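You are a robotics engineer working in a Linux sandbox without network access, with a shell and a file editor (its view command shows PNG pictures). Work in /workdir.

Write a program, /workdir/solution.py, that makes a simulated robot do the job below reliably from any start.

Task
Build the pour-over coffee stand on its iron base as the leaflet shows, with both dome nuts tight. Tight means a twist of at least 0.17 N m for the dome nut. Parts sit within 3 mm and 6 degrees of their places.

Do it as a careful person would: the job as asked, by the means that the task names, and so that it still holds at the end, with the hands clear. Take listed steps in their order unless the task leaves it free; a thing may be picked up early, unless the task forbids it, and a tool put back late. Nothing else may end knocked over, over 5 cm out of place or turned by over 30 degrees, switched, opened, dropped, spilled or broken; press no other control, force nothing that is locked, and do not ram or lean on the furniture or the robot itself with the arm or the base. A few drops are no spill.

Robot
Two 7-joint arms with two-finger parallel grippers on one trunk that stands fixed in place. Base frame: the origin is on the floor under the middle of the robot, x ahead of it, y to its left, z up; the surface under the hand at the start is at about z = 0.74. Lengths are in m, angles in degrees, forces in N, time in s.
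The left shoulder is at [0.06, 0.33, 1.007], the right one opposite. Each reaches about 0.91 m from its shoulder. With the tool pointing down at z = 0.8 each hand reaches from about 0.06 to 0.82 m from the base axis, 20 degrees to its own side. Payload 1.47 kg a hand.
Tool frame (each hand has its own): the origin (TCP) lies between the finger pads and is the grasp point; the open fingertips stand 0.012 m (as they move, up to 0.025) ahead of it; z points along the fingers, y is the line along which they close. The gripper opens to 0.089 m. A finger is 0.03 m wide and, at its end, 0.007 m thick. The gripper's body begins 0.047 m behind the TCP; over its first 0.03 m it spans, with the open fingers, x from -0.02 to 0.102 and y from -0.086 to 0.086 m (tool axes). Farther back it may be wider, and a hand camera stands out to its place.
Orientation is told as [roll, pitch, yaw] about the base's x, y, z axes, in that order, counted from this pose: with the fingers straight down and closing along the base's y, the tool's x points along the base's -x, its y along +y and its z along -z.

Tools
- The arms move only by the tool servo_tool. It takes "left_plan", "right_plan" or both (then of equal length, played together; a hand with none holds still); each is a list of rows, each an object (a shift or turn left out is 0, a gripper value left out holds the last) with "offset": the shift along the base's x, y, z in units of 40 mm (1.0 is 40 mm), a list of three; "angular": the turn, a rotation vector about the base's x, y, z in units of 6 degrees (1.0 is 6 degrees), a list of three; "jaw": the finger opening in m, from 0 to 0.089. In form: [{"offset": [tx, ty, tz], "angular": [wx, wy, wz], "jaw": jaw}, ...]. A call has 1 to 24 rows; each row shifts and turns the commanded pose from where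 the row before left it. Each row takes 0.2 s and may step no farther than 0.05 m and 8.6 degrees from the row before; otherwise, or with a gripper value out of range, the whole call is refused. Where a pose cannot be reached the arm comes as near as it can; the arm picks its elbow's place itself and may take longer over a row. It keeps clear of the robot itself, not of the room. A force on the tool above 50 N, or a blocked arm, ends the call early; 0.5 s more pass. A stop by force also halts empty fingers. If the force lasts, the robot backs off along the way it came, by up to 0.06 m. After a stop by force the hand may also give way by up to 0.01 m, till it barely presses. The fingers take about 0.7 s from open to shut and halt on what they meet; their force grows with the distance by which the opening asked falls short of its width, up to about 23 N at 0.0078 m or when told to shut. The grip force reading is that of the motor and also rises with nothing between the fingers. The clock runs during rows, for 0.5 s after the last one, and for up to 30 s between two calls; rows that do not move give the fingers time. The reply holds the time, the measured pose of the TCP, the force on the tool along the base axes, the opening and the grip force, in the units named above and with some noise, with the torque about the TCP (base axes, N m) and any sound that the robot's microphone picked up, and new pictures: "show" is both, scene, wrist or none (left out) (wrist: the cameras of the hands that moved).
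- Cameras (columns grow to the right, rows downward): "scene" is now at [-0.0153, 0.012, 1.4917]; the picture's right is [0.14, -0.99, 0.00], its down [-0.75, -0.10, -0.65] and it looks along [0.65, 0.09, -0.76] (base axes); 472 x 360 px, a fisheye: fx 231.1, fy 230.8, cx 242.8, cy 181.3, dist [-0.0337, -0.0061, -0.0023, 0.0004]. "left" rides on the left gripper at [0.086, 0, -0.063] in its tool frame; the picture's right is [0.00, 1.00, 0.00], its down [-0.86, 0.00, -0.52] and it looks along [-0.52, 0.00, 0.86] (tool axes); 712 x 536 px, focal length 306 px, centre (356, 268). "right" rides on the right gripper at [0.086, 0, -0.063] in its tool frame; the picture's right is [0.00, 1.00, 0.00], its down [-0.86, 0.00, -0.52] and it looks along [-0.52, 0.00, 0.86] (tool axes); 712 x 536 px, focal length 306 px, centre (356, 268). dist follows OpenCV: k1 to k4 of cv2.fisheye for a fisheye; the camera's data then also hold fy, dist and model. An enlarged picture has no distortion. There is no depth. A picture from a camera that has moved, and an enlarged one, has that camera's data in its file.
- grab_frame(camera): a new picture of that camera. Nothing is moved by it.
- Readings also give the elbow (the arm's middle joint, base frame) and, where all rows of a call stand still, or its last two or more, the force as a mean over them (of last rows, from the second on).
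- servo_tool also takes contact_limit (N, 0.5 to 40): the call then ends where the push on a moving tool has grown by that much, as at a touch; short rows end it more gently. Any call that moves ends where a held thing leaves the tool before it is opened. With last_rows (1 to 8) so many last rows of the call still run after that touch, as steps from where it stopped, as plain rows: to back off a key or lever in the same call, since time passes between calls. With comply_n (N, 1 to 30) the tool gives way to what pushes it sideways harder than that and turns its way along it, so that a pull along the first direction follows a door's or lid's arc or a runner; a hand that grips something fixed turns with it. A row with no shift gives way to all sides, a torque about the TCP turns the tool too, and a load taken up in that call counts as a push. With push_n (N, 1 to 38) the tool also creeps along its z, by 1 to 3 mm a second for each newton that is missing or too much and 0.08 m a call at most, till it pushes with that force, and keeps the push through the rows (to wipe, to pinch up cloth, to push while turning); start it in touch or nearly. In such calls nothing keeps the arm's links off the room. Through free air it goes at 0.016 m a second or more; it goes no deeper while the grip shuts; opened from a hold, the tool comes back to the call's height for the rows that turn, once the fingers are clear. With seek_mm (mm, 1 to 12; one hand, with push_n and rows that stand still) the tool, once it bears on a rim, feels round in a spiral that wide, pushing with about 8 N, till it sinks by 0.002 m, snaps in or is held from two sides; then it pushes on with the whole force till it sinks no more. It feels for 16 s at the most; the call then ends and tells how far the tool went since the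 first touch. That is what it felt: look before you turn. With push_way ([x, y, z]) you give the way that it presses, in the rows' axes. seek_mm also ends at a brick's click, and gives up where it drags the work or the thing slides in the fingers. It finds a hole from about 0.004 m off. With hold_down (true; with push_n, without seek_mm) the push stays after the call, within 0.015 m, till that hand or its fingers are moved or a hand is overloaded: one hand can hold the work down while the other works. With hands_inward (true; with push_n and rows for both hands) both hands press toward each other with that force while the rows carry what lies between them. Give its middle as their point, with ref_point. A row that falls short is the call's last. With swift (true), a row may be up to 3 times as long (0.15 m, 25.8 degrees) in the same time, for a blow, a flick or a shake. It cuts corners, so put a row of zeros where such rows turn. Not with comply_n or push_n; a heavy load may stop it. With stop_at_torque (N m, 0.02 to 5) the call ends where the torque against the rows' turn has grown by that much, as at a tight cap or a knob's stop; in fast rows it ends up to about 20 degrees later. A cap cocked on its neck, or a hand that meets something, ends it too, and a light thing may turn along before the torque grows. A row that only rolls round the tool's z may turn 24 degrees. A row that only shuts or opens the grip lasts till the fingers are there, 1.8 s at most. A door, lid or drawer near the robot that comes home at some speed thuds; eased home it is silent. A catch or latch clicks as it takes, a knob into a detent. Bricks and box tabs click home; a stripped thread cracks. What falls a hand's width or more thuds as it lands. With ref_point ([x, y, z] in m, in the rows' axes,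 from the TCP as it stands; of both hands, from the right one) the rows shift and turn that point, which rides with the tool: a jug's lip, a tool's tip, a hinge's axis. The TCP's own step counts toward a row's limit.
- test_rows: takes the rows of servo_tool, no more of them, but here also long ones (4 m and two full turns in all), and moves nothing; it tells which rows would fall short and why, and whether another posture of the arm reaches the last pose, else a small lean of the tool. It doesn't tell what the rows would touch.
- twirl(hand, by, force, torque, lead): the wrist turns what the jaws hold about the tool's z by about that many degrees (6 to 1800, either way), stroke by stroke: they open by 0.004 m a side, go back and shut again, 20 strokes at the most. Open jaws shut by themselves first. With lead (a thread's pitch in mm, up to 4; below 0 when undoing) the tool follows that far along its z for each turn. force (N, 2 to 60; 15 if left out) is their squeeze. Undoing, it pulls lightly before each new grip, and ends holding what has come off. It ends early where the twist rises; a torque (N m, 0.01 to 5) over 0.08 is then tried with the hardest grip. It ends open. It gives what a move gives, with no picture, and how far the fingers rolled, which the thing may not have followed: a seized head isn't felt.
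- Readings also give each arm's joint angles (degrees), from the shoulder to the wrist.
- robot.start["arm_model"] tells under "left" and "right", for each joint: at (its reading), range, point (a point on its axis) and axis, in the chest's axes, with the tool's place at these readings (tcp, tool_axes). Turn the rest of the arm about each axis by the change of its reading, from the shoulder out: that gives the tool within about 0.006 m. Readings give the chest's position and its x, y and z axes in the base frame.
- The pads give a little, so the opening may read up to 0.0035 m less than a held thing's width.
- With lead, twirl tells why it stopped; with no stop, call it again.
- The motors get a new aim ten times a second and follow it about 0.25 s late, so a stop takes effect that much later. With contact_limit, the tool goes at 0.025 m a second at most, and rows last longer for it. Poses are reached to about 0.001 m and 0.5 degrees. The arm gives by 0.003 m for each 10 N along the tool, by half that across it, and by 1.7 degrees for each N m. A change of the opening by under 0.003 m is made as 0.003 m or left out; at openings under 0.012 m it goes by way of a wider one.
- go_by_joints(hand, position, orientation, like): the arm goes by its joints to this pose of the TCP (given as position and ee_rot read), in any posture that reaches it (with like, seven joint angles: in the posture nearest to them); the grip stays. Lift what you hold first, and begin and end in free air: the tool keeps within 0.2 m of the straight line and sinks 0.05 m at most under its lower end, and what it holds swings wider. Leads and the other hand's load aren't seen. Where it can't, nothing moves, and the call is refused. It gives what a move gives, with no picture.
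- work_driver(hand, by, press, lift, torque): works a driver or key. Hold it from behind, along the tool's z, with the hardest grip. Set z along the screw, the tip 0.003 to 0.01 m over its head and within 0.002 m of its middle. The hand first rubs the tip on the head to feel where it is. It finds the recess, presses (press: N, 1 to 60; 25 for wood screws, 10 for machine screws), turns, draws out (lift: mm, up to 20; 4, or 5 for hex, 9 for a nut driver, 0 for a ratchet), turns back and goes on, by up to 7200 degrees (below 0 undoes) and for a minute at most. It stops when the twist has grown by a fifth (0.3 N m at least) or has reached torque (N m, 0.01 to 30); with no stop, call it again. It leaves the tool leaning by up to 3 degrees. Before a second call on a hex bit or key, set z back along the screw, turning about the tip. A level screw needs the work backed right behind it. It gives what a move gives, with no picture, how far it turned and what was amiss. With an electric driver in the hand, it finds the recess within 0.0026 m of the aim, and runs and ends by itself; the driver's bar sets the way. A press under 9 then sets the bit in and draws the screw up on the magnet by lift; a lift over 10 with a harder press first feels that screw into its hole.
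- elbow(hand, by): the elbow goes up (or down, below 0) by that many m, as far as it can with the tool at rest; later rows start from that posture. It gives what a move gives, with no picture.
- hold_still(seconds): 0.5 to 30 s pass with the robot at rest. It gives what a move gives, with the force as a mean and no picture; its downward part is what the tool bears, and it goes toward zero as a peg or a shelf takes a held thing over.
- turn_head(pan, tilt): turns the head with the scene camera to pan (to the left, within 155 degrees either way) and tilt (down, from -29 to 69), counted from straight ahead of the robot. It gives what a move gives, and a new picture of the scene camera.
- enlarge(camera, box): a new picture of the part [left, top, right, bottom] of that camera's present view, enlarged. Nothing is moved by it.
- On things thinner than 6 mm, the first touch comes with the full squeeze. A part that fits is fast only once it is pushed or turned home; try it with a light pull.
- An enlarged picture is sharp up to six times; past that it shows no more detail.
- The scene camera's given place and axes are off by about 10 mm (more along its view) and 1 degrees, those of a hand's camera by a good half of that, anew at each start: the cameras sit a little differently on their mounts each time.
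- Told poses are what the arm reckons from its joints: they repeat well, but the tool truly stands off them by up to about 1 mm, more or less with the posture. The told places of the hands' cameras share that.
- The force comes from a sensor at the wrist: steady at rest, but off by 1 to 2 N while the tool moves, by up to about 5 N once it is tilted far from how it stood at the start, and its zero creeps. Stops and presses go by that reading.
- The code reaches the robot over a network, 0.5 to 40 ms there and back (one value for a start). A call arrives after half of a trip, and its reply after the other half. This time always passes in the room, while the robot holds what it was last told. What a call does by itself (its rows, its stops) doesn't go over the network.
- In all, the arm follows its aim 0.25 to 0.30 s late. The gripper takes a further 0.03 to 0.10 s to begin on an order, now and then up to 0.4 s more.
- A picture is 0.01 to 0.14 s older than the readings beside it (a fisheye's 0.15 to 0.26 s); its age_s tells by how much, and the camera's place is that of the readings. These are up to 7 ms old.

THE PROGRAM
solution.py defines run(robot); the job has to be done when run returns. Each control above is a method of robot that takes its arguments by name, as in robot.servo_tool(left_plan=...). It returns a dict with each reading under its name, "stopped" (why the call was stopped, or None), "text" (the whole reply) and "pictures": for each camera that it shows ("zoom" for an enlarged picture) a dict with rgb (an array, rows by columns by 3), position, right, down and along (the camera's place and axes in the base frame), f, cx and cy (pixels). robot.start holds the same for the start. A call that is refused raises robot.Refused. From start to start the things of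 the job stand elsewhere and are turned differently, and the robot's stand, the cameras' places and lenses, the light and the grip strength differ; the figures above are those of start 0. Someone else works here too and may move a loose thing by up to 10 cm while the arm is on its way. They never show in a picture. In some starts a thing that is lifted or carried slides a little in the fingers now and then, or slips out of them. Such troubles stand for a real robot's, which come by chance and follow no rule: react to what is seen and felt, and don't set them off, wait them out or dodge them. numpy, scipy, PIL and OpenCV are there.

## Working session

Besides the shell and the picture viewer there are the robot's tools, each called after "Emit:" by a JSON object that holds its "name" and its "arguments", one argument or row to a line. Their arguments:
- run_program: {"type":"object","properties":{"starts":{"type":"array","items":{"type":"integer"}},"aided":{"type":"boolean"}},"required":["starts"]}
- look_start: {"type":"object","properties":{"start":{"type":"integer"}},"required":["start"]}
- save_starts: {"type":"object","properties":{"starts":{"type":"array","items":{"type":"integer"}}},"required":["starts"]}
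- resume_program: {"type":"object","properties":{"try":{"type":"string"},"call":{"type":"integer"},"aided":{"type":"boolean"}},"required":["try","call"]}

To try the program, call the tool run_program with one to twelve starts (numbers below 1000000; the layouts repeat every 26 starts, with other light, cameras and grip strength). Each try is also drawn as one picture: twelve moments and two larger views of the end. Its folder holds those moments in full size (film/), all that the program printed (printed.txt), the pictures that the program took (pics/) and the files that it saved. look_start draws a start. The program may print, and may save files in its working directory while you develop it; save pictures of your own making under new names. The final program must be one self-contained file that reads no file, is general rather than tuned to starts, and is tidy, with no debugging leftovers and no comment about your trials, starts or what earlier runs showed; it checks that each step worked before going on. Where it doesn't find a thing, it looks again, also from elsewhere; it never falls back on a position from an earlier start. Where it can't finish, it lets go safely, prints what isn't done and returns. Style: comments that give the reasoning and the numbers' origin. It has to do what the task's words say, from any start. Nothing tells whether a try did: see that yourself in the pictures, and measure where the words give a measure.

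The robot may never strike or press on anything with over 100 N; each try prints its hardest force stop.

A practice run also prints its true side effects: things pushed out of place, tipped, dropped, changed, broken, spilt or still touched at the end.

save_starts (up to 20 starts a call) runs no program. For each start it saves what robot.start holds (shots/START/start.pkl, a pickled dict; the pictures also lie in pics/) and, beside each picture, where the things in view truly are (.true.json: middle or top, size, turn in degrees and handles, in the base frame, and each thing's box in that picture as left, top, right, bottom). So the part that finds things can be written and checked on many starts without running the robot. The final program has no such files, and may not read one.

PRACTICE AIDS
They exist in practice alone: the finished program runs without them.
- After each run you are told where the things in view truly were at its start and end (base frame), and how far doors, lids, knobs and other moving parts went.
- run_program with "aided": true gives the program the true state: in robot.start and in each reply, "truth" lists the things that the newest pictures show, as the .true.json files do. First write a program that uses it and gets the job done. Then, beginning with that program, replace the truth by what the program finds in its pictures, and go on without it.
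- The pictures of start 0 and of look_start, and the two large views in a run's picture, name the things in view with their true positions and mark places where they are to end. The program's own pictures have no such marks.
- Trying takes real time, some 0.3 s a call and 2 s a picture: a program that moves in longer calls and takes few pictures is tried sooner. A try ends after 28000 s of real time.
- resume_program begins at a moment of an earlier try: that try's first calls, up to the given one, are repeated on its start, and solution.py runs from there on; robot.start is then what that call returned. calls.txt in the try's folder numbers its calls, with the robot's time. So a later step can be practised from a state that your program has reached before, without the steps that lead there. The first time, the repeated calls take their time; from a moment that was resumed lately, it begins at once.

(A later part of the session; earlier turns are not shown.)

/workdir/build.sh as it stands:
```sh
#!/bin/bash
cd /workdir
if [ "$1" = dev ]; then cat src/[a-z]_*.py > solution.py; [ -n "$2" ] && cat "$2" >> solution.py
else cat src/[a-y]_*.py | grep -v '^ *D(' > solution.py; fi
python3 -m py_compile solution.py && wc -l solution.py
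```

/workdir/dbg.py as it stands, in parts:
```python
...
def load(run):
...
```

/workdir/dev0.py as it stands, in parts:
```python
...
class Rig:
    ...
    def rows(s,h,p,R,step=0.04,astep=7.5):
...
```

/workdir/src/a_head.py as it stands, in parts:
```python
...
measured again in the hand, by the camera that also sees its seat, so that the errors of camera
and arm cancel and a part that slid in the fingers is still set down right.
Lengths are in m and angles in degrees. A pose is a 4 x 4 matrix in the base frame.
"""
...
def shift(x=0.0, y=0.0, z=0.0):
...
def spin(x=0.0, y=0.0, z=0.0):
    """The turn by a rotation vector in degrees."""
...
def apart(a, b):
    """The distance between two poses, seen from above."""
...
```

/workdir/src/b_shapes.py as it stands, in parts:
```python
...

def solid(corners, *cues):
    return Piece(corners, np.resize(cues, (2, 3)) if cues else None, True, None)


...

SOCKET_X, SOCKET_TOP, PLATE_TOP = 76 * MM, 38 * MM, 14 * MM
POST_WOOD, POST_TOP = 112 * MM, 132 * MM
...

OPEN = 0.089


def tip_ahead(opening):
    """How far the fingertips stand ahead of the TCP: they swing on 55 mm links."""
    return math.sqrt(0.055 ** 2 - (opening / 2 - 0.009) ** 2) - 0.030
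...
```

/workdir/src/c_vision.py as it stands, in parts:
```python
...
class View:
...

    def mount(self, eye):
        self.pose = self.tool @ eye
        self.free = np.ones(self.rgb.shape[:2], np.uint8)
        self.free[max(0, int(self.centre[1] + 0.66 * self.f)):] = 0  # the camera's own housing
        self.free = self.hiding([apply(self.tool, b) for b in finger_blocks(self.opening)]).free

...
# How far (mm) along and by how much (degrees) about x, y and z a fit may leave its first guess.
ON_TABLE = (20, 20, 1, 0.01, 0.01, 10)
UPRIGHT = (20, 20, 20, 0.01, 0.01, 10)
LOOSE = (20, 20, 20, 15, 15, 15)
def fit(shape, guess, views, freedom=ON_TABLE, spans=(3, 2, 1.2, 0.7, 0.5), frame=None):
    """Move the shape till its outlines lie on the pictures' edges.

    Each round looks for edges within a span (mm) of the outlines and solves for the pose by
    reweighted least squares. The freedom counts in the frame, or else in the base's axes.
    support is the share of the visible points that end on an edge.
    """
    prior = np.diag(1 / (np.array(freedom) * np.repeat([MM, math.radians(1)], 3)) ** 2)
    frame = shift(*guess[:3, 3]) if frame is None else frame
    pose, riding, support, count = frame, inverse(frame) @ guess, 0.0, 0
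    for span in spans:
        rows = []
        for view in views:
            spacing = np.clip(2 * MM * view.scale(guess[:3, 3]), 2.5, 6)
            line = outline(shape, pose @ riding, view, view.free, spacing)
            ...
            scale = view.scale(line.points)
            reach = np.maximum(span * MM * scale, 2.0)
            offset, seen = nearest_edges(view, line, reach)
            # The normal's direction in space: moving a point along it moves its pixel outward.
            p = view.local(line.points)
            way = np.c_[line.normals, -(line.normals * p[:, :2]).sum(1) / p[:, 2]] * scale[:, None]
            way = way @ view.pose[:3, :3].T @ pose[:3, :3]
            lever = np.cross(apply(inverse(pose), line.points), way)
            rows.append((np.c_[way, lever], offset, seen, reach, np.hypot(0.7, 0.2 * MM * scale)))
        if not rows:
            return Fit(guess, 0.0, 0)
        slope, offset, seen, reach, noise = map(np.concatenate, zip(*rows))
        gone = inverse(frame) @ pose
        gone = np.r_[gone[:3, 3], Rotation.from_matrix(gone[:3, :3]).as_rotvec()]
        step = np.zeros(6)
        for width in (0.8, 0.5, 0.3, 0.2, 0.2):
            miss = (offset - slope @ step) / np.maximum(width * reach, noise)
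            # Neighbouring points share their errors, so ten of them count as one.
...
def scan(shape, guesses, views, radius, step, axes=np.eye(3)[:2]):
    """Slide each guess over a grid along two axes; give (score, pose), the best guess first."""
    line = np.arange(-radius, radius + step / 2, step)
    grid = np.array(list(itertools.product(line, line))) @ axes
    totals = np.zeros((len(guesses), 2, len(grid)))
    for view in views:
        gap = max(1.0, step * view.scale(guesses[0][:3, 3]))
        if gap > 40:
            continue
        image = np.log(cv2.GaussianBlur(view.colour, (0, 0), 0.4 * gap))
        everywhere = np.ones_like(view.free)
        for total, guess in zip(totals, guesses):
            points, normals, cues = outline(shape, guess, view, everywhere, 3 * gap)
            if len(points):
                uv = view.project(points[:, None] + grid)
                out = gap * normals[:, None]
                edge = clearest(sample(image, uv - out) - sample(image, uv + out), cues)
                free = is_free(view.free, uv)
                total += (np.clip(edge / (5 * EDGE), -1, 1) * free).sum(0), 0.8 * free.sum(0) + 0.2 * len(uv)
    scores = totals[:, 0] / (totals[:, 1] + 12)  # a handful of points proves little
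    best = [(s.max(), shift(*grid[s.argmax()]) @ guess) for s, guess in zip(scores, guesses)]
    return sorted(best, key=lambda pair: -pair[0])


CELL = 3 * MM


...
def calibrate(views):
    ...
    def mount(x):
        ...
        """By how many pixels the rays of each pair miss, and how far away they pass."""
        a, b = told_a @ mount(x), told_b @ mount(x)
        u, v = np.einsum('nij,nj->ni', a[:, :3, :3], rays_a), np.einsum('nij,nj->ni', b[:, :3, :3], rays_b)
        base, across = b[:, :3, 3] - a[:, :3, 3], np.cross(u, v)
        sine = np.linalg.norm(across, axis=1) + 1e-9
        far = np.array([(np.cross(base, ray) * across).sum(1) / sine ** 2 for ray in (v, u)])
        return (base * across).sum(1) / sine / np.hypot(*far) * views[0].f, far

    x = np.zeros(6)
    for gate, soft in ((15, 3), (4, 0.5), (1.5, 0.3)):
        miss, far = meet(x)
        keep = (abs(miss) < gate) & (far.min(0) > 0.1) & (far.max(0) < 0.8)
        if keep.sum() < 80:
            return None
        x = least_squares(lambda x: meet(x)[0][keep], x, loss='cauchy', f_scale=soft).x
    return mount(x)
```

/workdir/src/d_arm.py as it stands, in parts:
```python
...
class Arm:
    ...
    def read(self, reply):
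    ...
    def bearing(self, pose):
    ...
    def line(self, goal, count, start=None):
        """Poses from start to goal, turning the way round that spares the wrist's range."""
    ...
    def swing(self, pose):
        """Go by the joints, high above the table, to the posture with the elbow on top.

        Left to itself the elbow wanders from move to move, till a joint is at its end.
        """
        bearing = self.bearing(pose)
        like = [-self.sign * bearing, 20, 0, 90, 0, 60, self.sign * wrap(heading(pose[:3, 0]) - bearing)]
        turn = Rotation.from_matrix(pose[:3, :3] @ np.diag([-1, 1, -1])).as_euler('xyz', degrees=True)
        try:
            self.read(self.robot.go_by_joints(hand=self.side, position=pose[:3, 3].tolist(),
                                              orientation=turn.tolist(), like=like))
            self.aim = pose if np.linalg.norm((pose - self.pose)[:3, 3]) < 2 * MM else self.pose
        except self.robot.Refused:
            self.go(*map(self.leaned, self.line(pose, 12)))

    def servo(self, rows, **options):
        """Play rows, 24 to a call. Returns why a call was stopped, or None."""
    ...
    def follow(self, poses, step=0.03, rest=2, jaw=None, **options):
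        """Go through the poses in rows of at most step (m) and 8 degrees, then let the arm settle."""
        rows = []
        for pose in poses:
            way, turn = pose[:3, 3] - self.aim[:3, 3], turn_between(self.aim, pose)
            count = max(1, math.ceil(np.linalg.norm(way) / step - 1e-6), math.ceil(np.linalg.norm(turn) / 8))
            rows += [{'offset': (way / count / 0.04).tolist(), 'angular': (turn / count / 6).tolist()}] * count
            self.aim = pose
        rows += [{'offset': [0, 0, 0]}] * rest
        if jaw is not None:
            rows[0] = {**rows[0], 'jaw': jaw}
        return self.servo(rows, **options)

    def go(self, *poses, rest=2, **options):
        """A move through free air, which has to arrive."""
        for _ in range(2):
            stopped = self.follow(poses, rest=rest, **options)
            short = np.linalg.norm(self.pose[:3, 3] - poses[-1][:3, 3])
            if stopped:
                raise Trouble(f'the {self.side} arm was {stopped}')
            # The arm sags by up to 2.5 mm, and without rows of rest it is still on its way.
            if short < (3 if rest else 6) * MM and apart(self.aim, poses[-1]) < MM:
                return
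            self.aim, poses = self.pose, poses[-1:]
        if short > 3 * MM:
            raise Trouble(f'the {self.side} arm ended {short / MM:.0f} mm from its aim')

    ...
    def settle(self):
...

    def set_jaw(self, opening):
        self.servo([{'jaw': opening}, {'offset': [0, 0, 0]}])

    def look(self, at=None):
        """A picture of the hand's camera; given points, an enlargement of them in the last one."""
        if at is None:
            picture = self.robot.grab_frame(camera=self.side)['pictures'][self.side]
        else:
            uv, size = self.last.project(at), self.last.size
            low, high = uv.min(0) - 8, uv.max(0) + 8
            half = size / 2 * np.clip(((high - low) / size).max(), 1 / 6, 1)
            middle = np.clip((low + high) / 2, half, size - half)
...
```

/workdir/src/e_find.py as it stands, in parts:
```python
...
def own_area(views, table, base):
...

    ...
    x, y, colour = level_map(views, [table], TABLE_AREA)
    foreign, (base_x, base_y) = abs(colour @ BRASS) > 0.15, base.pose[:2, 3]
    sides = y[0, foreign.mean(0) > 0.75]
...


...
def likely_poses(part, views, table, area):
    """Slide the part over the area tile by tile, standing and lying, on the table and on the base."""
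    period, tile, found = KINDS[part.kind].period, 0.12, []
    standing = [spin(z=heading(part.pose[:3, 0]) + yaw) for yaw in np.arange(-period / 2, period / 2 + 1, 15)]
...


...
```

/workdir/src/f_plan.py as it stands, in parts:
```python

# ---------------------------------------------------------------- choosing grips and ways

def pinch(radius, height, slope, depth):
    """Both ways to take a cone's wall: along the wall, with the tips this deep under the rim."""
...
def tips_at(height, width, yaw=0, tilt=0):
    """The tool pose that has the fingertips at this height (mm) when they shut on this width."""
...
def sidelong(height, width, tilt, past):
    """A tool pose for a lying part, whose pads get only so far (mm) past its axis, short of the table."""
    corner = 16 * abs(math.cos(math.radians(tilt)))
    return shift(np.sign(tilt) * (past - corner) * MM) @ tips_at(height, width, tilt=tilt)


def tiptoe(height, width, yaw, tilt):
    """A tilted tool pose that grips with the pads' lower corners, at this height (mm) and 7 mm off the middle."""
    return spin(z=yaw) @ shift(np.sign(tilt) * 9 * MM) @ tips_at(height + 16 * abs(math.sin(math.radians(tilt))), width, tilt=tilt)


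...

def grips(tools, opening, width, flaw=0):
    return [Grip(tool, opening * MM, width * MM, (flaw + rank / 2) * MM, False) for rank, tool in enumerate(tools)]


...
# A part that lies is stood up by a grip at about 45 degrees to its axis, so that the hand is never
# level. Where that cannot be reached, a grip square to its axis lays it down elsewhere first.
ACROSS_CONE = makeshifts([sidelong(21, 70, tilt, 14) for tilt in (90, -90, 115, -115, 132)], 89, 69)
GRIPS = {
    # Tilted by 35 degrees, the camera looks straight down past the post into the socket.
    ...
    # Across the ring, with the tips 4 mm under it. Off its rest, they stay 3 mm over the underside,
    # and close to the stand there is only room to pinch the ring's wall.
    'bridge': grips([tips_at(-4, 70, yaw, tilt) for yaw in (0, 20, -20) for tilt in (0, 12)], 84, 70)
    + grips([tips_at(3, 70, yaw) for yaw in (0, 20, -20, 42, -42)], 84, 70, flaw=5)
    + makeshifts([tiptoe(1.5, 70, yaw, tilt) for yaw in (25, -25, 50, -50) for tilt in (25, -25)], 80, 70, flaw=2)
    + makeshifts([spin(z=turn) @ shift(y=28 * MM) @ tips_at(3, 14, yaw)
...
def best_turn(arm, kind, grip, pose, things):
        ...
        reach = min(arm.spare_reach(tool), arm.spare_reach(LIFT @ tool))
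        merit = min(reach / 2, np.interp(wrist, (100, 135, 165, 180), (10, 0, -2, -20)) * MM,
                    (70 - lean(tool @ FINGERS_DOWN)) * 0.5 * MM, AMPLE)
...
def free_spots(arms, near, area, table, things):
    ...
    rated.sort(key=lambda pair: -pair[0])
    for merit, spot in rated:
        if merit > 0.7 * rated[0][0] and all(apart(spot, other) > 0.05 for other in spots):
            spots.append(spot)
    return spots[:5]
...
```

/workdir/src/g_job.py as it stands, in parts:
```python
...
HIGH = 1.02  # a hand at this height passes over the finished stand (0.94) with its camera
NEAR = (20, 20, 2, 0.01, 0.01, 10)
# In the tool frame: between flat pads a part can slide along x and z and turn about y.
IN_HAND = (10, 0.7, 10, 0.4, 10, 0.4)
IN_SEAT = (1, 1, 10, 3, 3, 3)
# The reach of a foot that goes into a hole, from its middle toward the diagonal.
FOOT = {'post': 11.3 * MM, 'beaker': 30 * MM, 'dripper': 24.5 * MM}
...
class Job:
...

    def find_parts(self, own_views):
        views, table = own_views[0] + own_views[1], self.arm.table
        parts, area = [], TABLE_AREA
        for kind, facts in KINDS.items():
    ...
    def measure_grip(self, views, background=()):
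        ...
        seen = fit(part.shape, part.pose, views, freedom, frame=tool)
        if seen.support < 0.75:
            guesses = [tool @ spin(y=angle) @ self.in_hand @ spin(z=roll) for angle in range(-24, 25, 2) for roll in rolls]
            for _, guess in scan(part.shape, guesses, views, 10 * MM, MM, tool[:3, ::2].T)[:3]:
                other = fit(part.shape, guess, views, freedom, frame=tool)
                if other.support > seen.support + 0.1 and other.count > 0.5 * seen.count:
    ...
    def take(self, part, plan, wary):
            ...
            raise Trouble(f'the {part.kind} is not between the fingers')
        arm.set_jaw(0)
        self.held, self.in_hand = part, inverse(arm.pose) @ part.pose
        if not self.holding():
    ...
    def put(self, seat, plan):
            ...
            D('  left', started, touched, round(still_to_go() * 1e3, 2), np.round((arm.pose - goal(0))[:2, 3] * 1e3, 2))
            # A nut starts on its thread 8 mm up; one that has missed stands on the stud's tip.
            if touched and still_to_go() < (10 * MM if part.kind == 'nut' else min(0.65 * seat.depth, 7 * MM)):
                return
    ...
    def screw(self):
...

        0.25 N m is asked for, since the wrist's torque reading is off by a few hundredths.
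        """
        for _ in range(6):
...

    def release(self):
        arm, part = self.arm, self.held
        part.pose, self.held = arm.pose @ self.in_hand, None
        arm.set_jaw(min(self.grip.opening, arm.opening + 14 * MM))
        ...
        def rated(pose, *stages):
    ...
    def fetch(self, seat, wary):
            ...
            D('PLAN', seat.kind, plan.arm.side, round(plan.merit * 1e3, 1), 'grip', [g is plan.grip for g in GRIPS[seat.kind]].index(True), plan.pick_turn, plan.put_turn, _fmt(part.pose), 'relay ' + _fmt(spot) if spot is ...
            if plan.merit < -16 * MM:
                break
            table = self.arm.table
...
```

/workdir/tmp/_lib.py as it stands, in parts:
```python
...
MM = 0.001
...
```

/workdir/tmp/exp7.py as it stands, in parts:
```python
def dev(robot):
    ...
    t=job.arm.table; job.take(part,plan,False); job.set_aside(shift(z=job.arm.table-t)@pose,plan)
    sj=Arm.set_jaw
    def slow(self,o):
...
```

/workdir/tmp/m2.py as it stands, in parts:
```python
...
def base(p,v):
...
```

Emit:
{"name": "run_program", "arguments": {
  "starts": [1],
  "aided": true
}}

```text
start 1: the program ran to its end; ended at 114 s after 72 calls; force stops 0; side effects: none; picture: runs/023_start1/film.png
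truly, at the start (base frame, m): iron stand base middle [0.655, 0.019, 0.759], turned -92.0 degrees; walnut post middle [0.763, 0.113, 0.814], turned -83.0 degrees; walnut post middle [0.771, 0.053, 0.814], turned -83.0 degrees; glass beaker middle [0.381, 0.058, 0.786], turned 95.0 degrees; brass bridge middle [0.5, 0.012, 0.758], turned -94.0 degrees; teal dripper middle [0.518, -0.166, 0.773], turned 23.0 degrees; mesh filter middle [0.699, -0.179, 0.772], turned -160.0 degrees; dome nut middle [0.613, 0.211, 0.75], turned 82.0 degrees; dome nut middle [0.494, 0.133, 0.75], turned -4.0 degrees; crank grip middle [0.565, -0.288, 0.758], turned -90.0 degrees; bridge rest middle [0.5, 0.012, 0.747], turned -94.0 degrees; crank nut middle [0.645, -0.278, 0.749], turned -90.0 degrees; mill crank middle [0.565, -0.391, 0.751], turned -90.0 degrees; crank spacer middle [0.645, -0.335, 0.744], turned -90.0 degrees; grind setting ring middle [0.645, -0.4, 0.75], turned -90.0 degrees; spoked bearing ring middle [0.725, -0.298, 0.75], turned -90.0 degrees
truly, at the end (base frame, m): iron stand base middle [0.655, 0.019, 0.759], turned -92.0 degrees; walnut post middle [0.763, 0.113, 0.814], turned -83.0 degrees; walnut post middle [0.771, 0.053, 0.814], turned -83.0 degrees; glass beaker middle [0.381, 0.058, 0.786], turned 95.0 degrees; brass bridge middle [0.5, 0.012, 0.758], turned -94.0 degrees; teal dripper middle [0.518, -0.166, 0.773], turned 23.0 degrees; mesh filter middle [0.436, 0.234, 0.771], turned -177.0 degrees; dome nut middle [0.613, 0.211, 0.75], turned 82.0 degrees; dome nut middle [0.494, 0.133, 0.75], turned -4.0 degrees; red tape gun middle [0.569, 0.454, 0.769], turned 10.0 degrees; bridge rest middle [0.5, 0.012, 0.747], turned -94.0 degrees; post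 holder middle [0.767, 0.083, 0.756], turned -83.0 degrees; ring burr middle [0.56, -0.628, 0.75], turned -90.0 degrees; grounds drawer middle [0.597, -0.725, 0.762], turned -90.0 degrees; brown carton back bottom flap middle [0.436, 0.67, 0.751], turned to 0.0 degrees (shut 90.0, open 0.0); brown carton back wall middle [0.525, 0.67, 0.751], turned to 178.0 degrees (shut 90.0, open 0.0)
truly, parts that move: brown carton back bottom flap turns from 90 (shut) to 0 (open) degrees: 0 at the start, 0 to 0 on the way, 0 at the end; brown carton right bottom flap turns from 90 (shut) to 0 (open) degrees: -0 at the start, -0 to -0 on the way, -0 at the end; brown carton back wall turns from 90 (shut) to 0 (open) degrees: 178 at the start, 178 to 178 on the way, 178 at the end; brown carton right wall turns from 90 (shut) to 0 (open) degrees: 2 at the start, 2 to 2 on the way, 2 at the end; brown carton front bottom flap turns from 90 (shut) to 0 (open) degrees: 0 at the start, 0 to 0 on the way, 0 at the end; brown carton left bottom flap turns from 90 (shut) to 0 (open) degrees: 0 at the start, 0 to 0 on the way, 0 at the end
CRASH ^^^^^^^^^^^^^^^^^^^^^^^^^^^^^^^^^^^^^^^^^^^^^^
  File "solution.py", line 1201, in locate
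    raise Trouble(f'the {thing.kind} is not where it was')
<run_path>.Trouble: the filter is not where it was
```

```bash
cd /workdir && sed -n '/^PLAN/,$p' runs/023_start1/log.txt | cut -c1-170 | head -8; python3 dbg.py 023_start1 0.8 2 f6
```

```text
PLAN 0.011267054753848378
67 t107 R fly<use  [433.1, 186.0, 1019.4] F [0.2, 0.4, 0.4] T [-0.09, 0.02, 0.01] jaw 18.1/0 q [32, 9, 20, 113, 57, 23, -7]  
68 t109 R swing<fly  [319.3, -620.3, 1049.7] F [0.2, 0.3, 0.3] T [-0.04, 0.03, -0.01] jaw 18.1/0 q [-46, -17, -1, 121, 0, 76, -2]  
69 t112 L swing<fly  [449.3, 253.5, 1020.4] F [-0.6, 0.8, -0.4] T [-0.17, -0.09, 0.03] jaw 88.8/0 q [-10, -17, 9, 127, 24, 71, -100]  
70 t114 L take<dev  [449.8, 253.9, 863.1] F [-0.6, 0.7, -0.4] T [-0.14, -0.07, 0.05] jaw 88.8/0 q [-7, -4, 10, 141, 30, 45, -109]  
  fit#6 locate/see ? v[18, 19] sup 0.33 n 804 moved [ 1.2 -0.8 -0.5] (446.9 263.7 759.4) yaw -94.8 lean 69.5
Traceback (most recent call last):
  File "solution.py", line 1612, in run
```

View /workdir/tmp/a.png

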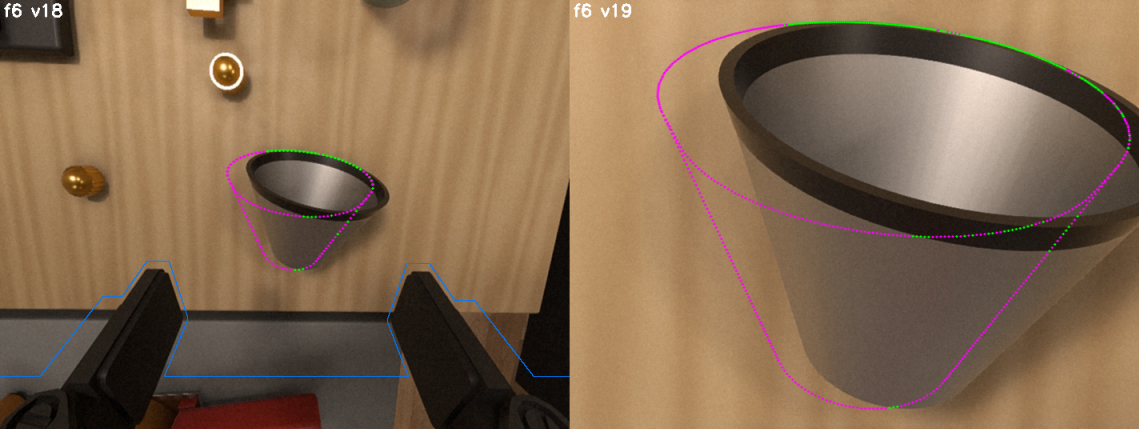

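```bash
cd /workdir && sed -i "s/^    sj=Arm.set_jaw/    job.look_again(Seat('post',job.stand[0],shift(),0)); sj=Arm.set_jaw/" tmp/exp7.py && ./build.sh dev tmp/exp7.py
```

```text
1633 solution.py
```

Emit:
{"name": "run_program", "arguments": {
  "starts": [1],
  "aided": true
}}

```text
start 1: the program ran to its end; ended at 211 s after 132 calls; force stops 0; side effects: po filter is still touched; picture: runs/024_start1/film.png
truly, at the start (base frame, m): iron stand base middle [0.655, 0.019, 0.759], turned -92.0 degrees; walnut post middle [0.763, 0.113, 0.814], turned -83.0 degrees; walnut post middle [0.771, 0.053, 0.814], turned -83.0 degrees; glass beaker middle [0.381, 0.058, 0.786], turned 95.0 degrees; brass bridge middle [0.5, 0.012, 0.758], turned -94.0 degrees; teal dripper middle [0.518, -0.166, 0.773], turned 23.0 degrees; mesh filter middle [0.699, -0.179, 0.772], turned -160.0 degrees; dome nut middle [0.613, 0.211, 0.75], turned 82.0 degrees; dome nut middle [0.494, 0.133, 0.75], turned -4.0 degrees; crank grip middle [0.565, -0.288, 0.758], turned -90.0 degrees; bridge rest middle [0.5, 0.012, 0.747], turned -94.0 degrees; crank nut middle [0.645, -0.278, 0.749], turned -90.0 degrees; mill crank middle [0.565, -0.391, 0.751], turned -90.0 degrees; crank spacer middle [0.645, -0.335, 0.744], turned -90.0 degrees; grind setting ring middle [0.645, -0.4, 0.75], turned -90.0 degrees; spoked bearing ring middle [0.725, -0.298, 0.75], turned -90.0 degrees
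truly, at the end (base frame, m): iron stand base middle [0.655, 0.019, 0.759], turned -92.0 degrees; walnut post middle [0.763, 0.113, 0.814], turned -83.0 degrees; walnut post middle [0.771, 0.053, 0.814], turned -83.0 degrees; glass beaker middle [0.381, 0.058, 0.786], turned 95.0 degrees; brass bridge middle [0.5, 0.012, 0.758], turned -94.0 degrees; teal dripper middle [0.518, -0.166, 0.773], turned 23.0 degrees; mesh filter middle [0.437, 0.235, 0.781], turned -178.0 degrees; dome nut middle [0.494, 0.133, 0.75], turned -4.0 degrees; bridge rest middle [0.5, 0.012, 0.747], turned -94.0 degrees; red tape gun middle [0.569, 0.454, 0.769], turned 10.0 degrees; post holder middle [0.767, 0.083, 0.756], turned -83.0 degrees; ring burr middle [0.56, -0.628, 0.75], turned -90.0 degrees; grounds drawer middle [0.597, -0.725, 0.762], turned -90.0 degrees; brown carton back bottom flap middle [0.436, 0.67, 0.751], turned to 0.0 degrees (shut 90.0, open 0.0); brown carton back wall middle [0.525, 0.67, 0.751], turned to 178.0 degrees (shut 90.0, open 0.0)
truly, parts that move: brown carton back bottom flap turns from 90 (shut) to 0 (open) degrees: 0 at the start, 0 to 0 on the way, 0 at the end; brown carton right bottom flap turns from 90 (shut) to 0 (open) degrees: -0 at the start, -0 to -0 on the way, -0 at the end; brown carton back wall turns from 90 (shut) to 0 (open) degrees: 178 at the start, 178 to 178 on the way, 178 at the end; brown carton right wall turns from 90 (shut) to 0 (open) degrees: 2 at the start, 2 to 2 on the way, 2 at the end; brown carton front bottom flap turns from 90 (shut) to 0 (open) degrees: 0 at the start, 0 to 0 on the way, 0 at the end; brown carton left bottom flap turns from 90 (shut) to 0 (open) degrees: 0 at the start, 0 to 0 on the way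, 0 at the end
```

```bash
cd /workdir && sed -n '/^PLAN/,$p' runs/024_start1/log.txt | cut -c1-140 | head -32; python3 -c "
import pickle; print(len(pickle.load(open('runs/024_start1/data.pkl','rb'))['views']))"
```

```text
PLAN 0.01116778316067607
105 t183 L swing<fly  [438.6, 255.9, 1020.0] F [-0.7, 0.6, -0.7] T [-0.15, -0.11, 0.04] jaw 88.8/0 q [-8, -18, 7, 128, 24, 73, -107]  
106 t185 L take<dev  [439.1, 256.6, 861.5] F [-0.6, 0.6, -0.5] T [-0.14, -0.08, 0.04] jaw 88.8/0 q [-6, -5, 7, 143, 30, 46, -117]  
  fit#318 locate/see ? v[30, 31] sup 0.75 n 824 moved [-0.5 -0.9  3.9] (441.8 265.5 760.2) yaw -92.7 lean 69.2
109 t186 L take<dev  [439.4, 256.3, 866.0] F [-0.9, 0.4, -0.6] T [-0.12, -0.14, 0.05] jaw 88.8/0 q [-6, -6, 7, 142, 29, 47, -117]  
110 t189 L feel<take {'contact_limit': 5} [438.8, 256.3, 795.1] F [-0.9, 0.6, -0.7] T [-0.14, -0.12, 0.06] jaw 88.8/0 q [-5, 4, 8, 145, 36, 
111 t191 L feel<take {'contact_limit': 5} [438.5, 247.5, 771.2] F [-0.7, 0.6, -0.5] T [-0.14, -0.08, 0.05] jaw 88.8/0 q [-4, 8, 9, 145, 39, 
  fit#319 take/see ? v[32] sup 1.00 n 233 moved [-0.1 -0.7 -0.7] (441.7 265.9 759.5) yaw -92.7 lean 69.2
113 t192 L set_jaw<slow  [438.5, 247.6, 771.2] F [-0.9, 0.8, -0.5] T [-0.17, -0.1, 0.06] jaw 76.7/0 q [-4, 8, 9, 145, 39, 31, -126]  
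115 t193 L set_jaw<slow  [438.5, 247.6, 771.3] F [-0.8, 0.6, -0.4] T [-0.13, -0.09, 0.05] jaw 74.0/0 q [-4, 8, 9, 145, 39, 31, -126]  
117 t194 L set_jaw<slow  [438.5, 247.6, 771.2] F [-0.8, 0.7, -0.5] T [-0.15, -0.1, 0.05] jaw 70.7/0 q [-4, 8, 9, 145, 39, 31, -126]  
119 t195 L set_jaw<slow  [438.5, 247.6, 771.3] F [-0.6, 0.5, -0.5] T [-0.14, -0.07, 0.04] jaw 68.9/2 q [-4, 8, 9, 145, 39, 31, -126]  
121 t196 L set_jaw<slow  [438.5, 247.6, 771.5] F [-0.7, 0.4, 0.3] T [-0.17, -0.07, 0.03] jaw 68.9/17 q [-4, 8, 9, 145, 39, 31, -126]  
123 t199 L slow<take  [438.5, 247.6, 771.5] F [-0.7, 0.4, 0.5] T [-0.14, -0.08, 0.04] jaw 68.9/17 q [-4, 8, 9, 145, 39, 31, -126]  
125 t200 L rise<dev  [438.8, 247.4, 781.7] F [-0.5, 0.8, -1.1] T [-0.15, -0.08, 0.03] jaw 68.9/17 q [-4, 6, 9, 145, 37, 32, -125]  
127 t205 L dev<run  [438.7, 247.3, 781.6] F [-0.6, 0.6, -1.0] T [-0.12, -0.09, 0.04] jaw 68.9/17 q [-4, 7, 9, 145, 37, 32, -125]  
129 t206 L set_jaw<dev  [438.7, 247.3, 781.4] F [-0.5, 0.5, -1.1] T [-0.11, -0.07, 0.03] jaw 68.9/27 q [-4, 7, 9, 145, 37, 32, -125]  
131 t211 L dev<run  [438.7, 247.3, 781.5] F [-0.7, 0.6, -1.2] T [-0.13, -0.09, 0.05] jaw 68.9/27 q [-4, 7, 9, 145, 37, 32, -125]  
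real 383 cpu 215 MB 333
43
```

```bash
cd /workdir && python3 - <<'E'
def sub(f,a,b):
    s=open(f).read(); assert s.count(a)==1,(f,a,s.count(a)); open(f,'w').write(s.replace(a,b))
sub('src/d_arm.py',"""    def set_jaw(self, opening):
        self.servo([{'jaw': opening}, {'offset': [0, 0, 0]}])
""","""    def set_jaw(self, *openings):
        self.servo([{'jaw': float(opening)} for opening in openings] + [{'offset': [0, 0, 0]}])
""")
sub('src/g_job.py',"""        arm.set_jaw(0)
        self.held, self.in_hand = part""","""        if plan.grip.makeshift:
            # Fingers that come at full speed flick a fallen cone away, so they take their smallest steps.
            arm.set_jaw(*np.minimum(plan.grip.width + MM * np.array([10, 7, 4, 1, -2]), plan.grip.opening))
        arm.set_jaw(0)
        self.held, self.in_hand = part""")
E
for d in runs/02[01]_*; do grep -h "^PLAN\|^TROUBLE" $d/log.txt | grep -A1 "^PLAN bridge" | grep -v "^--" | sed -E 's/\.[0-9]+( |\))/\1/g' | cut -c1-100 | grep -v "PLAN nut" | grep -A1 "grip \([6-9]\|[12][0-9]\) " | sed "s/^/$(basename $d) /"; done
```

```text
020_start1 PLAN bridge right -5 grip 14 0 180 (557 39 738) yaw -86 lean 0 relay (410 32 738) yaw 0 lean 0.0
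020_start1 PLAN bridge left 6 grip 6 0 180 (410 32 738) yaw 0 lean 0 
020_start11 PLAN bridge right -7 grip 16 180 180 (593 -88 749) yaw 91 lean 20 relay (430 -167 738) yaw 0 lean 0.
020_start11 PLAN bridge right 6 grip 6 0 0 (430 -167 739) yaw 0 lean 0 
020_start5 PLAN bridge left -7 grip 14 180 180 (572 -52 740) yaw -84 lean 0 relay (410 113 739) yaw 0 lean 0.0
020_start5 TROUBLE the fingers closed to 0 mm on the bridge
020_start5 PLAN bridge right -6 grip 15 0 0 (572 -52 739) yaw 96 lean 0 relay (410 113 739) yaw 0 lean 0.0
020_start5 TROUBLE the fingers met something on their way to the bridge
020_start5 PLAN bridge left -7 grip 12 0 180 (572 -52 740) yaw 96 lean 0 relay (410 113 740) yaw 0 lean 0.0
020_start5 PLAN bridge right 6 grip 6 0 0 (410 112 740) yaw 0 lean 0 
020_start8 PLAN bridge left -12 grip 13 0 0 (582 74 750) yaw -98 lean 20 relay (450 255 739) yaw 0 lean 0.0
020_start8 TROUBLE no hand can get at the bridge and its place
020_start8 PLAN bridge left -11 grip 13 0 0 (582 74 750) yaw -98 lean 20 relay (450 255 739) yaw 0 lean 0.0
020_start8 TROUBLE no hand can get at the bridge and its place
020_start8 PLAN bridge left -12 grip 13 0 0 (582 74 751) yaw -98 lean 20 relay (450 255 739) yaw 0 lean 0.0
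020_start8 TROUBLE no hand can get at the bridge and its place
020_start8 PLAN bridge left -12 grip 13 0 0 (582 74 750) yaw -98 lean 20 relay (450 255 739) yaw 0 lean 0.0
020_start8 TROUBLE no hand can get at the bridge and its place
020_start8 PLAN bridge left -12 grip 13 0 0 (582 74 750) yaw -98 lean 20 relay (450 255 739) yaw 0 lean 0.0
020_start8 TROUBLE no hand can get at the bridge and its place
020_start8 PLAN bridge left -12 grip 13 0 0 (582 74 750) yaw -98 lean 20 relay (450 255 739) yaw 0 lean 0.0
020_start8 TROUBLE no hand can get at the bridge and its place
020_start8 PLAN bridge left -11 grip 13 0 0 (582 74 750) yaw -98 lean 20 relay (450 255 739) yaw 0 lean 0.0
020_start8 TROUBLE no hand can get at the bridge and its place
021_start29 PLAN bridge right 7 grip 17 180 180 (592 -14 748) yaw -99 lean 16 relay (550 172 739) yaw 0 lean 0.0
021_start29 TROUBLE a part slipped out of the right hand
021_start29 PLAN bridge left 4 grip 17 0 0 (593 -15 748) yaw 80 lean 16 relay (550 172 739) yaw 0 lean 0.0
021_start29 TROUBLE a part slipped out of the left hand
021_start29 PLAN bridge right 2 grip 13 0 0 (598 -20 748) yaw 80 lean 16 relay (410 92 739) yaw 0 lean 0.0
021_start29 TROUBLE a part slipped out of the right hand
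021_start29 PLAN bridge right 6 grip 23 0 0 (601 -23 749) yaw 78 lean 16 relay (410 92 739) yaw 0 lean 0.0
021_start29 PLAN bridge left 4 grip 6 0 180 (411 92 739) yaw 0 lean 0 
021_start29 TROUBLE the bridge is not where it was
021_start29 PLAN bridge right 3 grip 8 0 0 (422 83 739) yaw 22 lean 0 
021_start33 PLAN bridge left 9 grip 22 180 180 (509 36 739) yaw -92 lean 0 relay (470 232 738) yaw 0 lean 0.0
021_start33 PLAN bridge left 6 grip 6 0 180 (469 231 739) yaw 0 lean 0 
021_start38 PLAN bridge left 9 grip 20 180 180 (501 48 750) yaw -83 lean 7 relay (470 215 740) yaw 0 lean 0.0
021_start38 PLAN bridge left 4 grip 6 0 180 (470 214 739) yaw 0 lean 0 
```

```bash
cd /workdir && grep -h "twirl" runs/019_start3/log.txt | cut -c1-520; sed -i 's/for tilt in (25, -25)\], 80, 70, flaw=2)/for tilt in (25, -25)], 80, 70, flaw=7)/' src/f_plan.py; awk 'length>120{print FILENAME": "FNR": "length}' src/[a-y]_*.py | grep -v z_dev | while read l; do f=$(echo $l | cut -d: -f1); n=$(echo $l | cut -d: -f2); sed -n "${n}p" $f | grep -q '^ *D(' || echo $l; done; python3 -m pyflakes --version; python3 -m pycodestyle --version; python3 -m flake8 --version
```

```text
365 t566 R twirl<screw {'by': 1800, 'lead': 1.0, 'torque': 0.25} [662.7, -75.2, 905.8] F [0.0, 0.1, 0.2] T [-0.02, -0.01, -0.01] jaw 38.4/0 q [40, 40, -26, 74, 17, 66, 168]  ['fingers rolled: 1070.0', 'strokes: 7']
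366 t626 R twirl<screw {'by': 1800, 'lead': 1.0, 'torque': 0.25} [660.0, -75.3, 905.0] F [-0.2, 0.2, -0.1] T [-0.04, -0.03, -0.02] jaw 36.5/0 q [38, 39, -22, 74, 14, 66, 160]  ['fingers rolled: 890.0', 'strokes: 6']
367 t661 R twirl<screw {'by': 1800, 'lead': 1.0, 'torque': 0.25} [661.8, -76.0, 905.3] F [-0.3, 0.0, 0.3] T [0.0, -0.05, 0.0] jaw 36.5/0 q [20, 37, 4, 74, -5, 65, 15] STOP the twist at the wrist rose to the torque asked for ['fingers rolled: 259.0', 'strokes: 4', 'stopped: the twist at the wrist rose to the torque asked for']
518 t934 L twirl<screw {'by': 1800, 'lead': 1.0, 'torque': 0.25} [665.2, 75.0, 904.0] F [-0.1, 0.8, 0.4] T [-0.11, -0.01, 0.0] jaw 37.6/0 q [3, 45, 33, 67, -24, 74, -159]  ['fingers rolled: 1080.0', 'strokes: 7']
519 t994 L twirl<screw {'by': 1800, 'lead': 1.0, 'torque': 0.25} [664.8, 75.1, 901.5] F [-0.2, 1.1, 0.4] T [-0.17, -0.03, 0.0] jaw 37.2/0 q [2, 45, 33, 68, -24, 72, -160]  ['fingers rolled: 900.0', 'strokes: 6']
520 t1036 L twirl<screw {'by': 1800, 'lead': 1.0, 'torque': 0.25} [664.4, 76.0, 900.7] F [-0.1, 1.1, 0.5] T [-0.15, -0.02, 0.0] jaw 36.5/0 q [28, 41, -8, 69, 5, 70, 71] STOP the twist at the wrist rose to the torque asked for ['fingers rolled: 213.0', 'strokes: 5', 'stopped: the twist at the wrist rose to the torque asked for']
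src/f_plan.py: 24: 131
src/g_job.py: 204: 123
python3.13: No module named pyflakes
python3.13: No module named pycodestyle
python3.13: No module named flake8
```

```bash
cd /workdir && for k in base post beaker bridge nut dripper filter; do for w in look_again expect locate take sits measure_grip; do echo -n "$k $w: "; cat runs/019*/log.txt runs/02[01]*/log.txt | grep -E "fit#[0-9]+ ($w/see|[a-z_]*/$w) $k " | sed -E 's/.* sup ([0-9.]+) n ([0-9]+).*/\1 \2/' | awk '$2>0{print $1}' | sort -n | awk '{a[NR]=$1} END{if(NR) print NR, "min",a[1],"p5",a[int(NR*.05)+1],"p25",a[int(NR*.25)+1],"med",a[int(NR/2)+1]; else print ""}'; done; done | grep min
```

```text
base look_again: 90 min 0.85 p5 0.88 p25 0.95 med 0.98
base locate: 197 min 0.57 p5 0.94 p25 0.98 med 0.99
base sits: 4 min 0.97 p5 0.97 p25 0.99 med 1.00
post look_again: 27 min 0.17 p5 0.18 p25 0.24 med 0.65
post expect: 49 min 0.73 p5 0.81 p25 0.87 med 0.93
post locate: 50 min 0.79 p5 0.82 p25 0.88 med 0.93
post take: 50 min 0.72 p5 0.78 p25 0.83 med 0.86
post sits: 16 min 0.93 p5 0.93 p25 0.95 med 0.98
post measure_grip: 50 min 0.68 p5 0.84 p25 0.92 med 0.96
beaker look_again: 42 min 0.05 p5 0.08 p25 0.75 med 0.81
beaker expect: 43 min 0.70 p5 0.73 p25 0.83 med 0.86
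beaker locate: 40 min 0.52 p5 0.65 p25 0.75 med 0.90
beaker take: 38 min 0.50 p5 0.53 p25 0.72 med 0.84
beaker sits: 8 min 0.87 p5 0.87 p25 0.91 med 0.92
beaker measure_grip: 36 min 0.42 p5 0.49 p25 0.71 med 0.86
bridge look_again: 65 min 0.07 p5 0.10 p25 0.94 med 0.95
bridge expect: 58 min 0.75 p5 0.82 p25 0.94 med 0.97
bridge locate: 86 min 0.16 p5 0.90 p25 0.96 med 0.98
bridge take: 36 min 0.68 p5 0.87 p25 0.97 med 0.98
bridge sits: 8 min 0.90 p5 0.90 p25 0.96 med 0.97
bridge measure_grip: 52 min 0.37 p5 0.40 p25 0.52 med 0.76
nut look_again: 138 min 0.00 p5 0.89 p25 0.95 med 0.98
nut expect: 160 min 0.00 p5 0.58 p25 0.97 med 1.00
nut locate: 41 min 0.00 p5 0.73 p25 0.83 med 0.88
nut take: 40 min 0.83 p5 0.88 p25 0.98 med 1.00
nut sits: 16 min 0.73 p5 0.73 p25 0.81 med 0.87
nut measure_grip: 36 min 0.90 p5 0.93 p25 0.95 med 0.97
dripper look_again: 77 min 0.00 p5 0.13 p25 0.92 med 0.95
dripper expect: 78 min 0.87 p5 0.89 p25 0.96 med 0.98
dripper locate: 27 min 0.79 p5 0.79 p25 0.81 med 0.84
dripper take: 17 min 0.72 p5 0.72 p25 0.83 med 0.90
dripper sits: 8 min 0.73 p5 0.73 p25 0.76 med 0.83
dripper measure_grip: 54 min 0.22 p5 0.24 p25 0.60 med 0.70
filter look_again: 95 min 0.00 p5 0.01 p25 0.75 med 0.81
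filter expect: 86 min 0.00 p5 0.33 p25 0.74 med 0.89
filter locate: 16 min 0.85 p5 0.85 p25 0.88 med 0.90
filter take: 16 min 0.89 p5 0.89 p25 0.92 med 0.96
filter sits: 8 min 0.89 p5 0.89 p25 0.92 med 0.94
filter measure_grip: 10 min 0.87 p5 0.87 p25 0.93 med 0.94
```

```bash
cd /workdir && python3 - <<'E'
import glob,re,collections
R=collections.defaultdict(list)
for f in sorted(glob.glob('runs/019*/log.txt')+glob.glob('runs/02[01]*/log.txt')):
    cur=None
    for l in open(f):
        m=re.match(r'  fit#(\d+) (\w+)/measure_grip (\w+) .* sup ([\d.]+) n (\d+)',l)
        if m:
            if cur is None: cur=[m[2],m[3],[],f[5:16],m[1]]
            cur[2].append(float(m[4]))
        elif cur:
            R[cur[0],cur[1]].append((max(cur[2]),cur[3],cur[4])); cur=None
for k,v in sorted(R.items()): v.sort(); print(k,len(v),v[:3],'med',v[len(v)//2][0])
E
```

```text
('put', 'beaker') 17 [(0.7, '020_start4/', '651'), (0.86, '020_start11', '148'), (0.86, '021_start36', '338')] med 0.89
('put', 'bridge') 24 [(0.52, '019_start3/', '67'), (0.52, '019_start3/', '77'), (0.53, '019_start3/', '72')] med 0.98
('put', 'dripper') 18 [(0.61, '020_start5/', '235'), (0.62, '021_start36', '483'), (0.63, '019_start3/', '657')] med 0.74
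('put', 'filter') 10 [(0.87, '020_start5/', '342'), (0.9, '020_start1/', '543'), (0.93, '019_start7/', '98')] med 0.94
('put', 'nut') 30 [(0.93, '019_start9/', '68'), (0.93, '021_start29', '591'), (0.94, '021_start29', '600')] med 0.97
('put', 'post') 36 [(0.89, '021_start33', '125'), (0.91, '020_start4/', '257'), (0.92, '019_start7/', '13')] med 0.97
('set_aside', 'beaker') 10 [(0.71, '021_start35', '389'), (0.76, '020_start4/', '645'), (0.78, '021_start26', '257')] med 0.85
('set_aside', 'bridge') 7 [(0.48, '019_start3/', '82'), (0.76, '020_start5/', '198'), (0.95, '020_start11', '294')] med 0.97
('set_aside', 'nut') 6 [(0.9, '019_start3/', '646'), (0.96, '021_start28', '296'), (1.0, '019_start2/', '59')] med 1.0
('set_aside', 'post') 11 [(0.84, '021_start36', '314'), (0.86, '020_start4/', '245'), (0.86, '021_start35', '244')] med 0.92
```

```bash
cd /workdir && python3 - <<'E'
def sub(f,a,b):
    f='src/'+f; s=open(f).read(); assert s.count(a)==1,(f,a,s.count(a)); open(f,'w').write(s.replace(a,b))
sub('a_head.py','''and arm cancel and a part that slid in the fingers is still set down right.
Lengths''','''and arm cancel and a part that slid in the fingers is still set down right. Each step is checked
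by feel and in a picture; after a mishap the parts are searched for anew and the step is redone.
Lengths''')
sub('b_shapes.py','''OPEN = 0.089


def tip_ahead(opening):
    """How far the fingertips stand ahead of the TCP: they swing on 55 mm links."""''','''OPEN = 0.089  # the gripper's full opening


def tip_ahead(opening):
    """How far the fingertips stand ahead of the TCP: on their 55 mm links, 12 mm open and 25 mm shut."""''')
sub('b_shapes.py','''def solid(corners, *cues):''','''def solid(corners, *cues):''')
sub('b_shapes.py','''SOCKET_X, SOCKET_TOP, PLATE_TOP = 76 * MM''','''# The same measures, where the steps need them by name.
SOCKET_X, SOCKET_TOP, PLATE_TOP = 76 * MM''')
sub('c_vision.py','''    def mount(self, eye):
''','''    def mount(self, eye):
        """Place the camera, and mark as free the pixels that the hand itself does not fill."""
''')
sub('c_vision.py','''ON_TABLE = (20, 20, 1, 0.01, 0.01, 10)
UPRIGHT''','''ON_TABLE = (20, 20, 1, 0.01, 0.01, 10)
UPRIGHT''')
sub('c_vision.py','''    support is the share of the visible points that end on an edge.
''','''    support is the share of the visible points that end on an edge. Wood grain, shadows and
    neighbours lend a wrong pose about a third; a right one has a half at least, mostly over 0.7.
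''')
sub('c_vision.py','''            rows.append((np.c_[way, lever], offset, seen, reach, np.hypot(0.7, 0.2 * MM * scale)))
''','''            # An edge is found to 0.7 pixels, and the shapes are true to 0.2 mm.
            rows.append((np.c_[way, lever], offset, seen, reach, np.hypot(0.7, 0.2 * MM * scale)))
''')
sub('c_vision.py','''        if gap > 40:
            continue''','''        if gap > 40:  # the guess lies next to the lens or behind it
            continue''')
sub('c_vision.py','''CELL = 3 * MM
''','''CELL = 3 * MM  # about three pixels of a survey picture
''')
sub('c_vision.py','''    x = np.zeros(6)
    for gate, soft''','''    # A mount that is off by 10 mm and a degree lets rays miss by 15 pixels; then the gate narrows.
    x = np.zeros(6)
    for gate, soft''')
sub('d_arm.py','''        bearing = self.bearing(pose)
        like =''','''        bearing = self.bearing(pose)
        # Shoulder, elbow and wrist lie in one upright plane, with the bends half way in their ranges.
        like =''')
sub('d_arm.py','''            # The arm sags by up to 2.5 mm, and''','''            # The arm sags by up to 2.5 mm, and''')
sub('d_arm.py','''        """Go through the poses in rows of at most step (m) and 8 degrees, then let the arm settle."""
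''','''        """Go through the poses in rows of at most step (m) and 8 degrees, then let the arm settle.

        A row is told in units of 40 mm and 6 degrees.
        """
''')
sub('d_arm.py','''            half = size / 2 * np.clip(''','''            # Past six times, an enlargement shows no more detail.
            half = size / 2 * np.clip(''')
sub('e_find.py','''    foreign, (base_x, base_y) = abs''','''    # Yellow tape and grey paper differ from the wood in saturation, each all along a line.
    foreign, (base_x, base_y) = abs''')
sub('e_find.py','''    """Slide the part over the area tile by tile, standing and lying, on the table and on the base."""
''','''    """Slide the part over the area tile by tile, in each way that it can rest.

    It may be on the table or on the base's plate and ring (20 mm), or propped from one to the other.
    """
''')
sub('f_plan.py','''    return spin(z=yaw) @ shift(np.sign(tilt) * 9 * MM) @ tips_at(height + 16 * abs(math.sin(math.radians(tilt))), width, tilt=tilt)
''','''    corner = 16 * abs(math.sin(math.radians(tilt)))
    return spin(z=yaw) @ shift(np.sign(tilt) * 9 * MM) @ tips_at(height + corner, width, tilt=tilt)
''')
sub('f_plan.py','''    corner = 16 * abs(math.cos(math.radians(tilt)))
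''','''    corner = 16 * abs(math.cos(math.radians(tilt)))  # a finger's half width
''')
sub('f_plan.py','''def grips(tools, opening, width, flaw=0):
''','''def grips(tools, opening, width, flaw=0):
    """Grips that can seat a part, the preferred one first; sizes in mm."""
''')
sub('f_plan.py','''# level. Where that cannot be reached, a grip square to its axis lays it down elsewhere first.
''','''# level. Where that cannot be reached, a grip square to its axis lays it down elsewhere first.
# At 132 degrees, a cone is taken off its rim and laid on its side with the camera clear of the table.
''')
sub('f_plan.py','''    # and close to the stand there is only room to pinch the ring's wall.
''','''    # and close to the stand there is only room to pinch the ring's wall or, less firmly, its edge.
''')
sub('f_plan.py','''        merit = min(reach / 2, np.interp(''','''        # The wrist's range ends 180 degrees from the arm's bearing; past a lean of 70 the forearm is low.
        merit = min(reach / 2, np.interp(''')
sub('f_plan.py','''    for merit, spot in rated:
        if merit > 0.7 * rated[0][0] and all(apart(spot, other) > 0.05 for other in spots):
''','''    for merit, spot in rated:
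        if not spots or (merit > 0.7 * rated[0][0] and all(apart(spot, other) > 0.05 for other in spots)):
''')
sub('f_plan.py','''

# ---------------------------------------------------------------- choosing''','''

# ---------------------------------------------------------------- choosing''')
sub('g_job.py','''NEAR = (20, 20, 2, 0.01, 0.01, 10)
# In the tool frame: between flat pads a part can slide along x and z and turn about y.
IN_HAND = (10, 0.7, 10, 0.4, 10, 0.4)
IN_SEAT = (1, 1, 10, 3, 3, 3)
''','''# Further freedoms for a fit: of a thing that was seen before and rests as it did then; of one between
# flat pads, which can slide along the tool's x and z and turn about its y; and of one that is seated.
NEAR = (20, 20, 2, 0.01, 0.01, 10)
IN_HAND = (10, 0.7, 10, 0.4, 10, 0.4)
IN_SEAT = (1, 1, 10, 3, 3, 3)
''')
sub('g_job.py','''    def find_parts(self, own_views):
''','''    def find_parts(self, own_views):
        """Find every part in the two hands' pictures, and from them what stands round about."""
''')
sub('g_job.py','''            guesses = [tool @ spin(y=angle) @ self.in_hand @ spin(z=roll) for angle in range(-24, 25, 2) for roll in rolls]
''','''            guesses = [tool @ spin(y=angle) @ self.in_hand @ spin(z=roll)
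                       for angle in range(-24, 25, 2) for roll in rolls]
''')
sub('g_job.py','''        if seen.support < 0.75:
''','''        if seen.support < 0.75:  # it may have slid farther than a fit reaches
''')
sub('g_job.py','''            if plan.merit < -16 * MM:
''','''            # The hand's model is generous and the approach ends at a touch, so a tight plan is still tried.
            if plan.merit < -16 * MM:
''')
sub('g_job.py','''        0.25 N m is asked for, since the wrist's torque reading is off by a few hundredths.
''','''        A call lasts a minute, which is about three turns. The task wants 0.17 N m; 0.25 is asked
        for, since the wrist's torque reading is off by a few hundredths.
''')
sub('g_job.py','''    def release(self):
''','''    def release(self):
        """Open by 7 mm a side and draw back along the fingers, then rise clear."""
''')
sub('g_job.py','''            # A nut starts on its thread 8 mm up; one that has missed stands on the stud's tip.
''','''            # A part that has missed stands a whole depth too high; a nut meets its thread 8 mm up.
''')
E
./build.sh && python3 - <<'E'
import ast,re,collections
src=open('/workdir/solution.py').read(); t=ast.parse(src)
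names=collections.Counter(re.findall(r'[A-Za-z_]\w*',re.sub(r'#.*','',src)))
defs=set()
for n in ast.walk(t):
    if isinstance(n,(ast.FunctionDef,ast.ClassDef)): defs.add(n.name)
    if isinstance(n,ast.Name) and isinstance(n.ctx,ast.Store): defs.add(n.id)
    if isinstance(n,ast.Attribute) and isinstance(n.ctx,ast.Store): defs.add(n.attr)
    if isinstance(n,ast.arg): defs.add(n.arg)
    if isinstance(n,ast.alias): defs.add(n.asname or n.name)
print([d for d in defs if names[d]<2])
for f in ast.walk(t):
    if isinstance(f,ast.FunctionDef):
        st={n.id for n in ast.walk(f) if isinstance(n,ast.Name) and isinstance(n.ctx,ast.Store)}|{a.arg for a in f.args.args}
        ld={n.id for n in ast.walk(f) if isinstance(n,ast.Name) and isinstance(n.ctx,ast.Load)}
        if st-ld-{'_','self'}: print(f.name,st-ld)
print([ (i+1,len(l)) for i,l in enumerate(src.split('\n')) if len(l)>120]); print(len(re.findall(r'\.force\b',src)))
E
grep -n -B3 "^# -----" solution.py | grep -v "# ---" | head -60
```

```text
1558 solution.py
['force', 'UP', 'run']
scan {'total'}
[]
1
32-    """A part was not found from any side, so trying again is of no use."""
33-
34-
--
78-    return (angle + period / 2) % period - period / 2
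79-
80-
--
228-             np.unique(ConvexHull(piece.corners).equations.round(6), axis=0))
229-            for piece in SHAPES[kind] if piece.solid]
230-
--
515-    return mount(x)
516-
517-
--
695-        self.last = view if at is None else self.last
696-        return view
697-
--
896-
897-
898-
--
1046-    raise Trouble('there is no free way')
1047-
1048-
```

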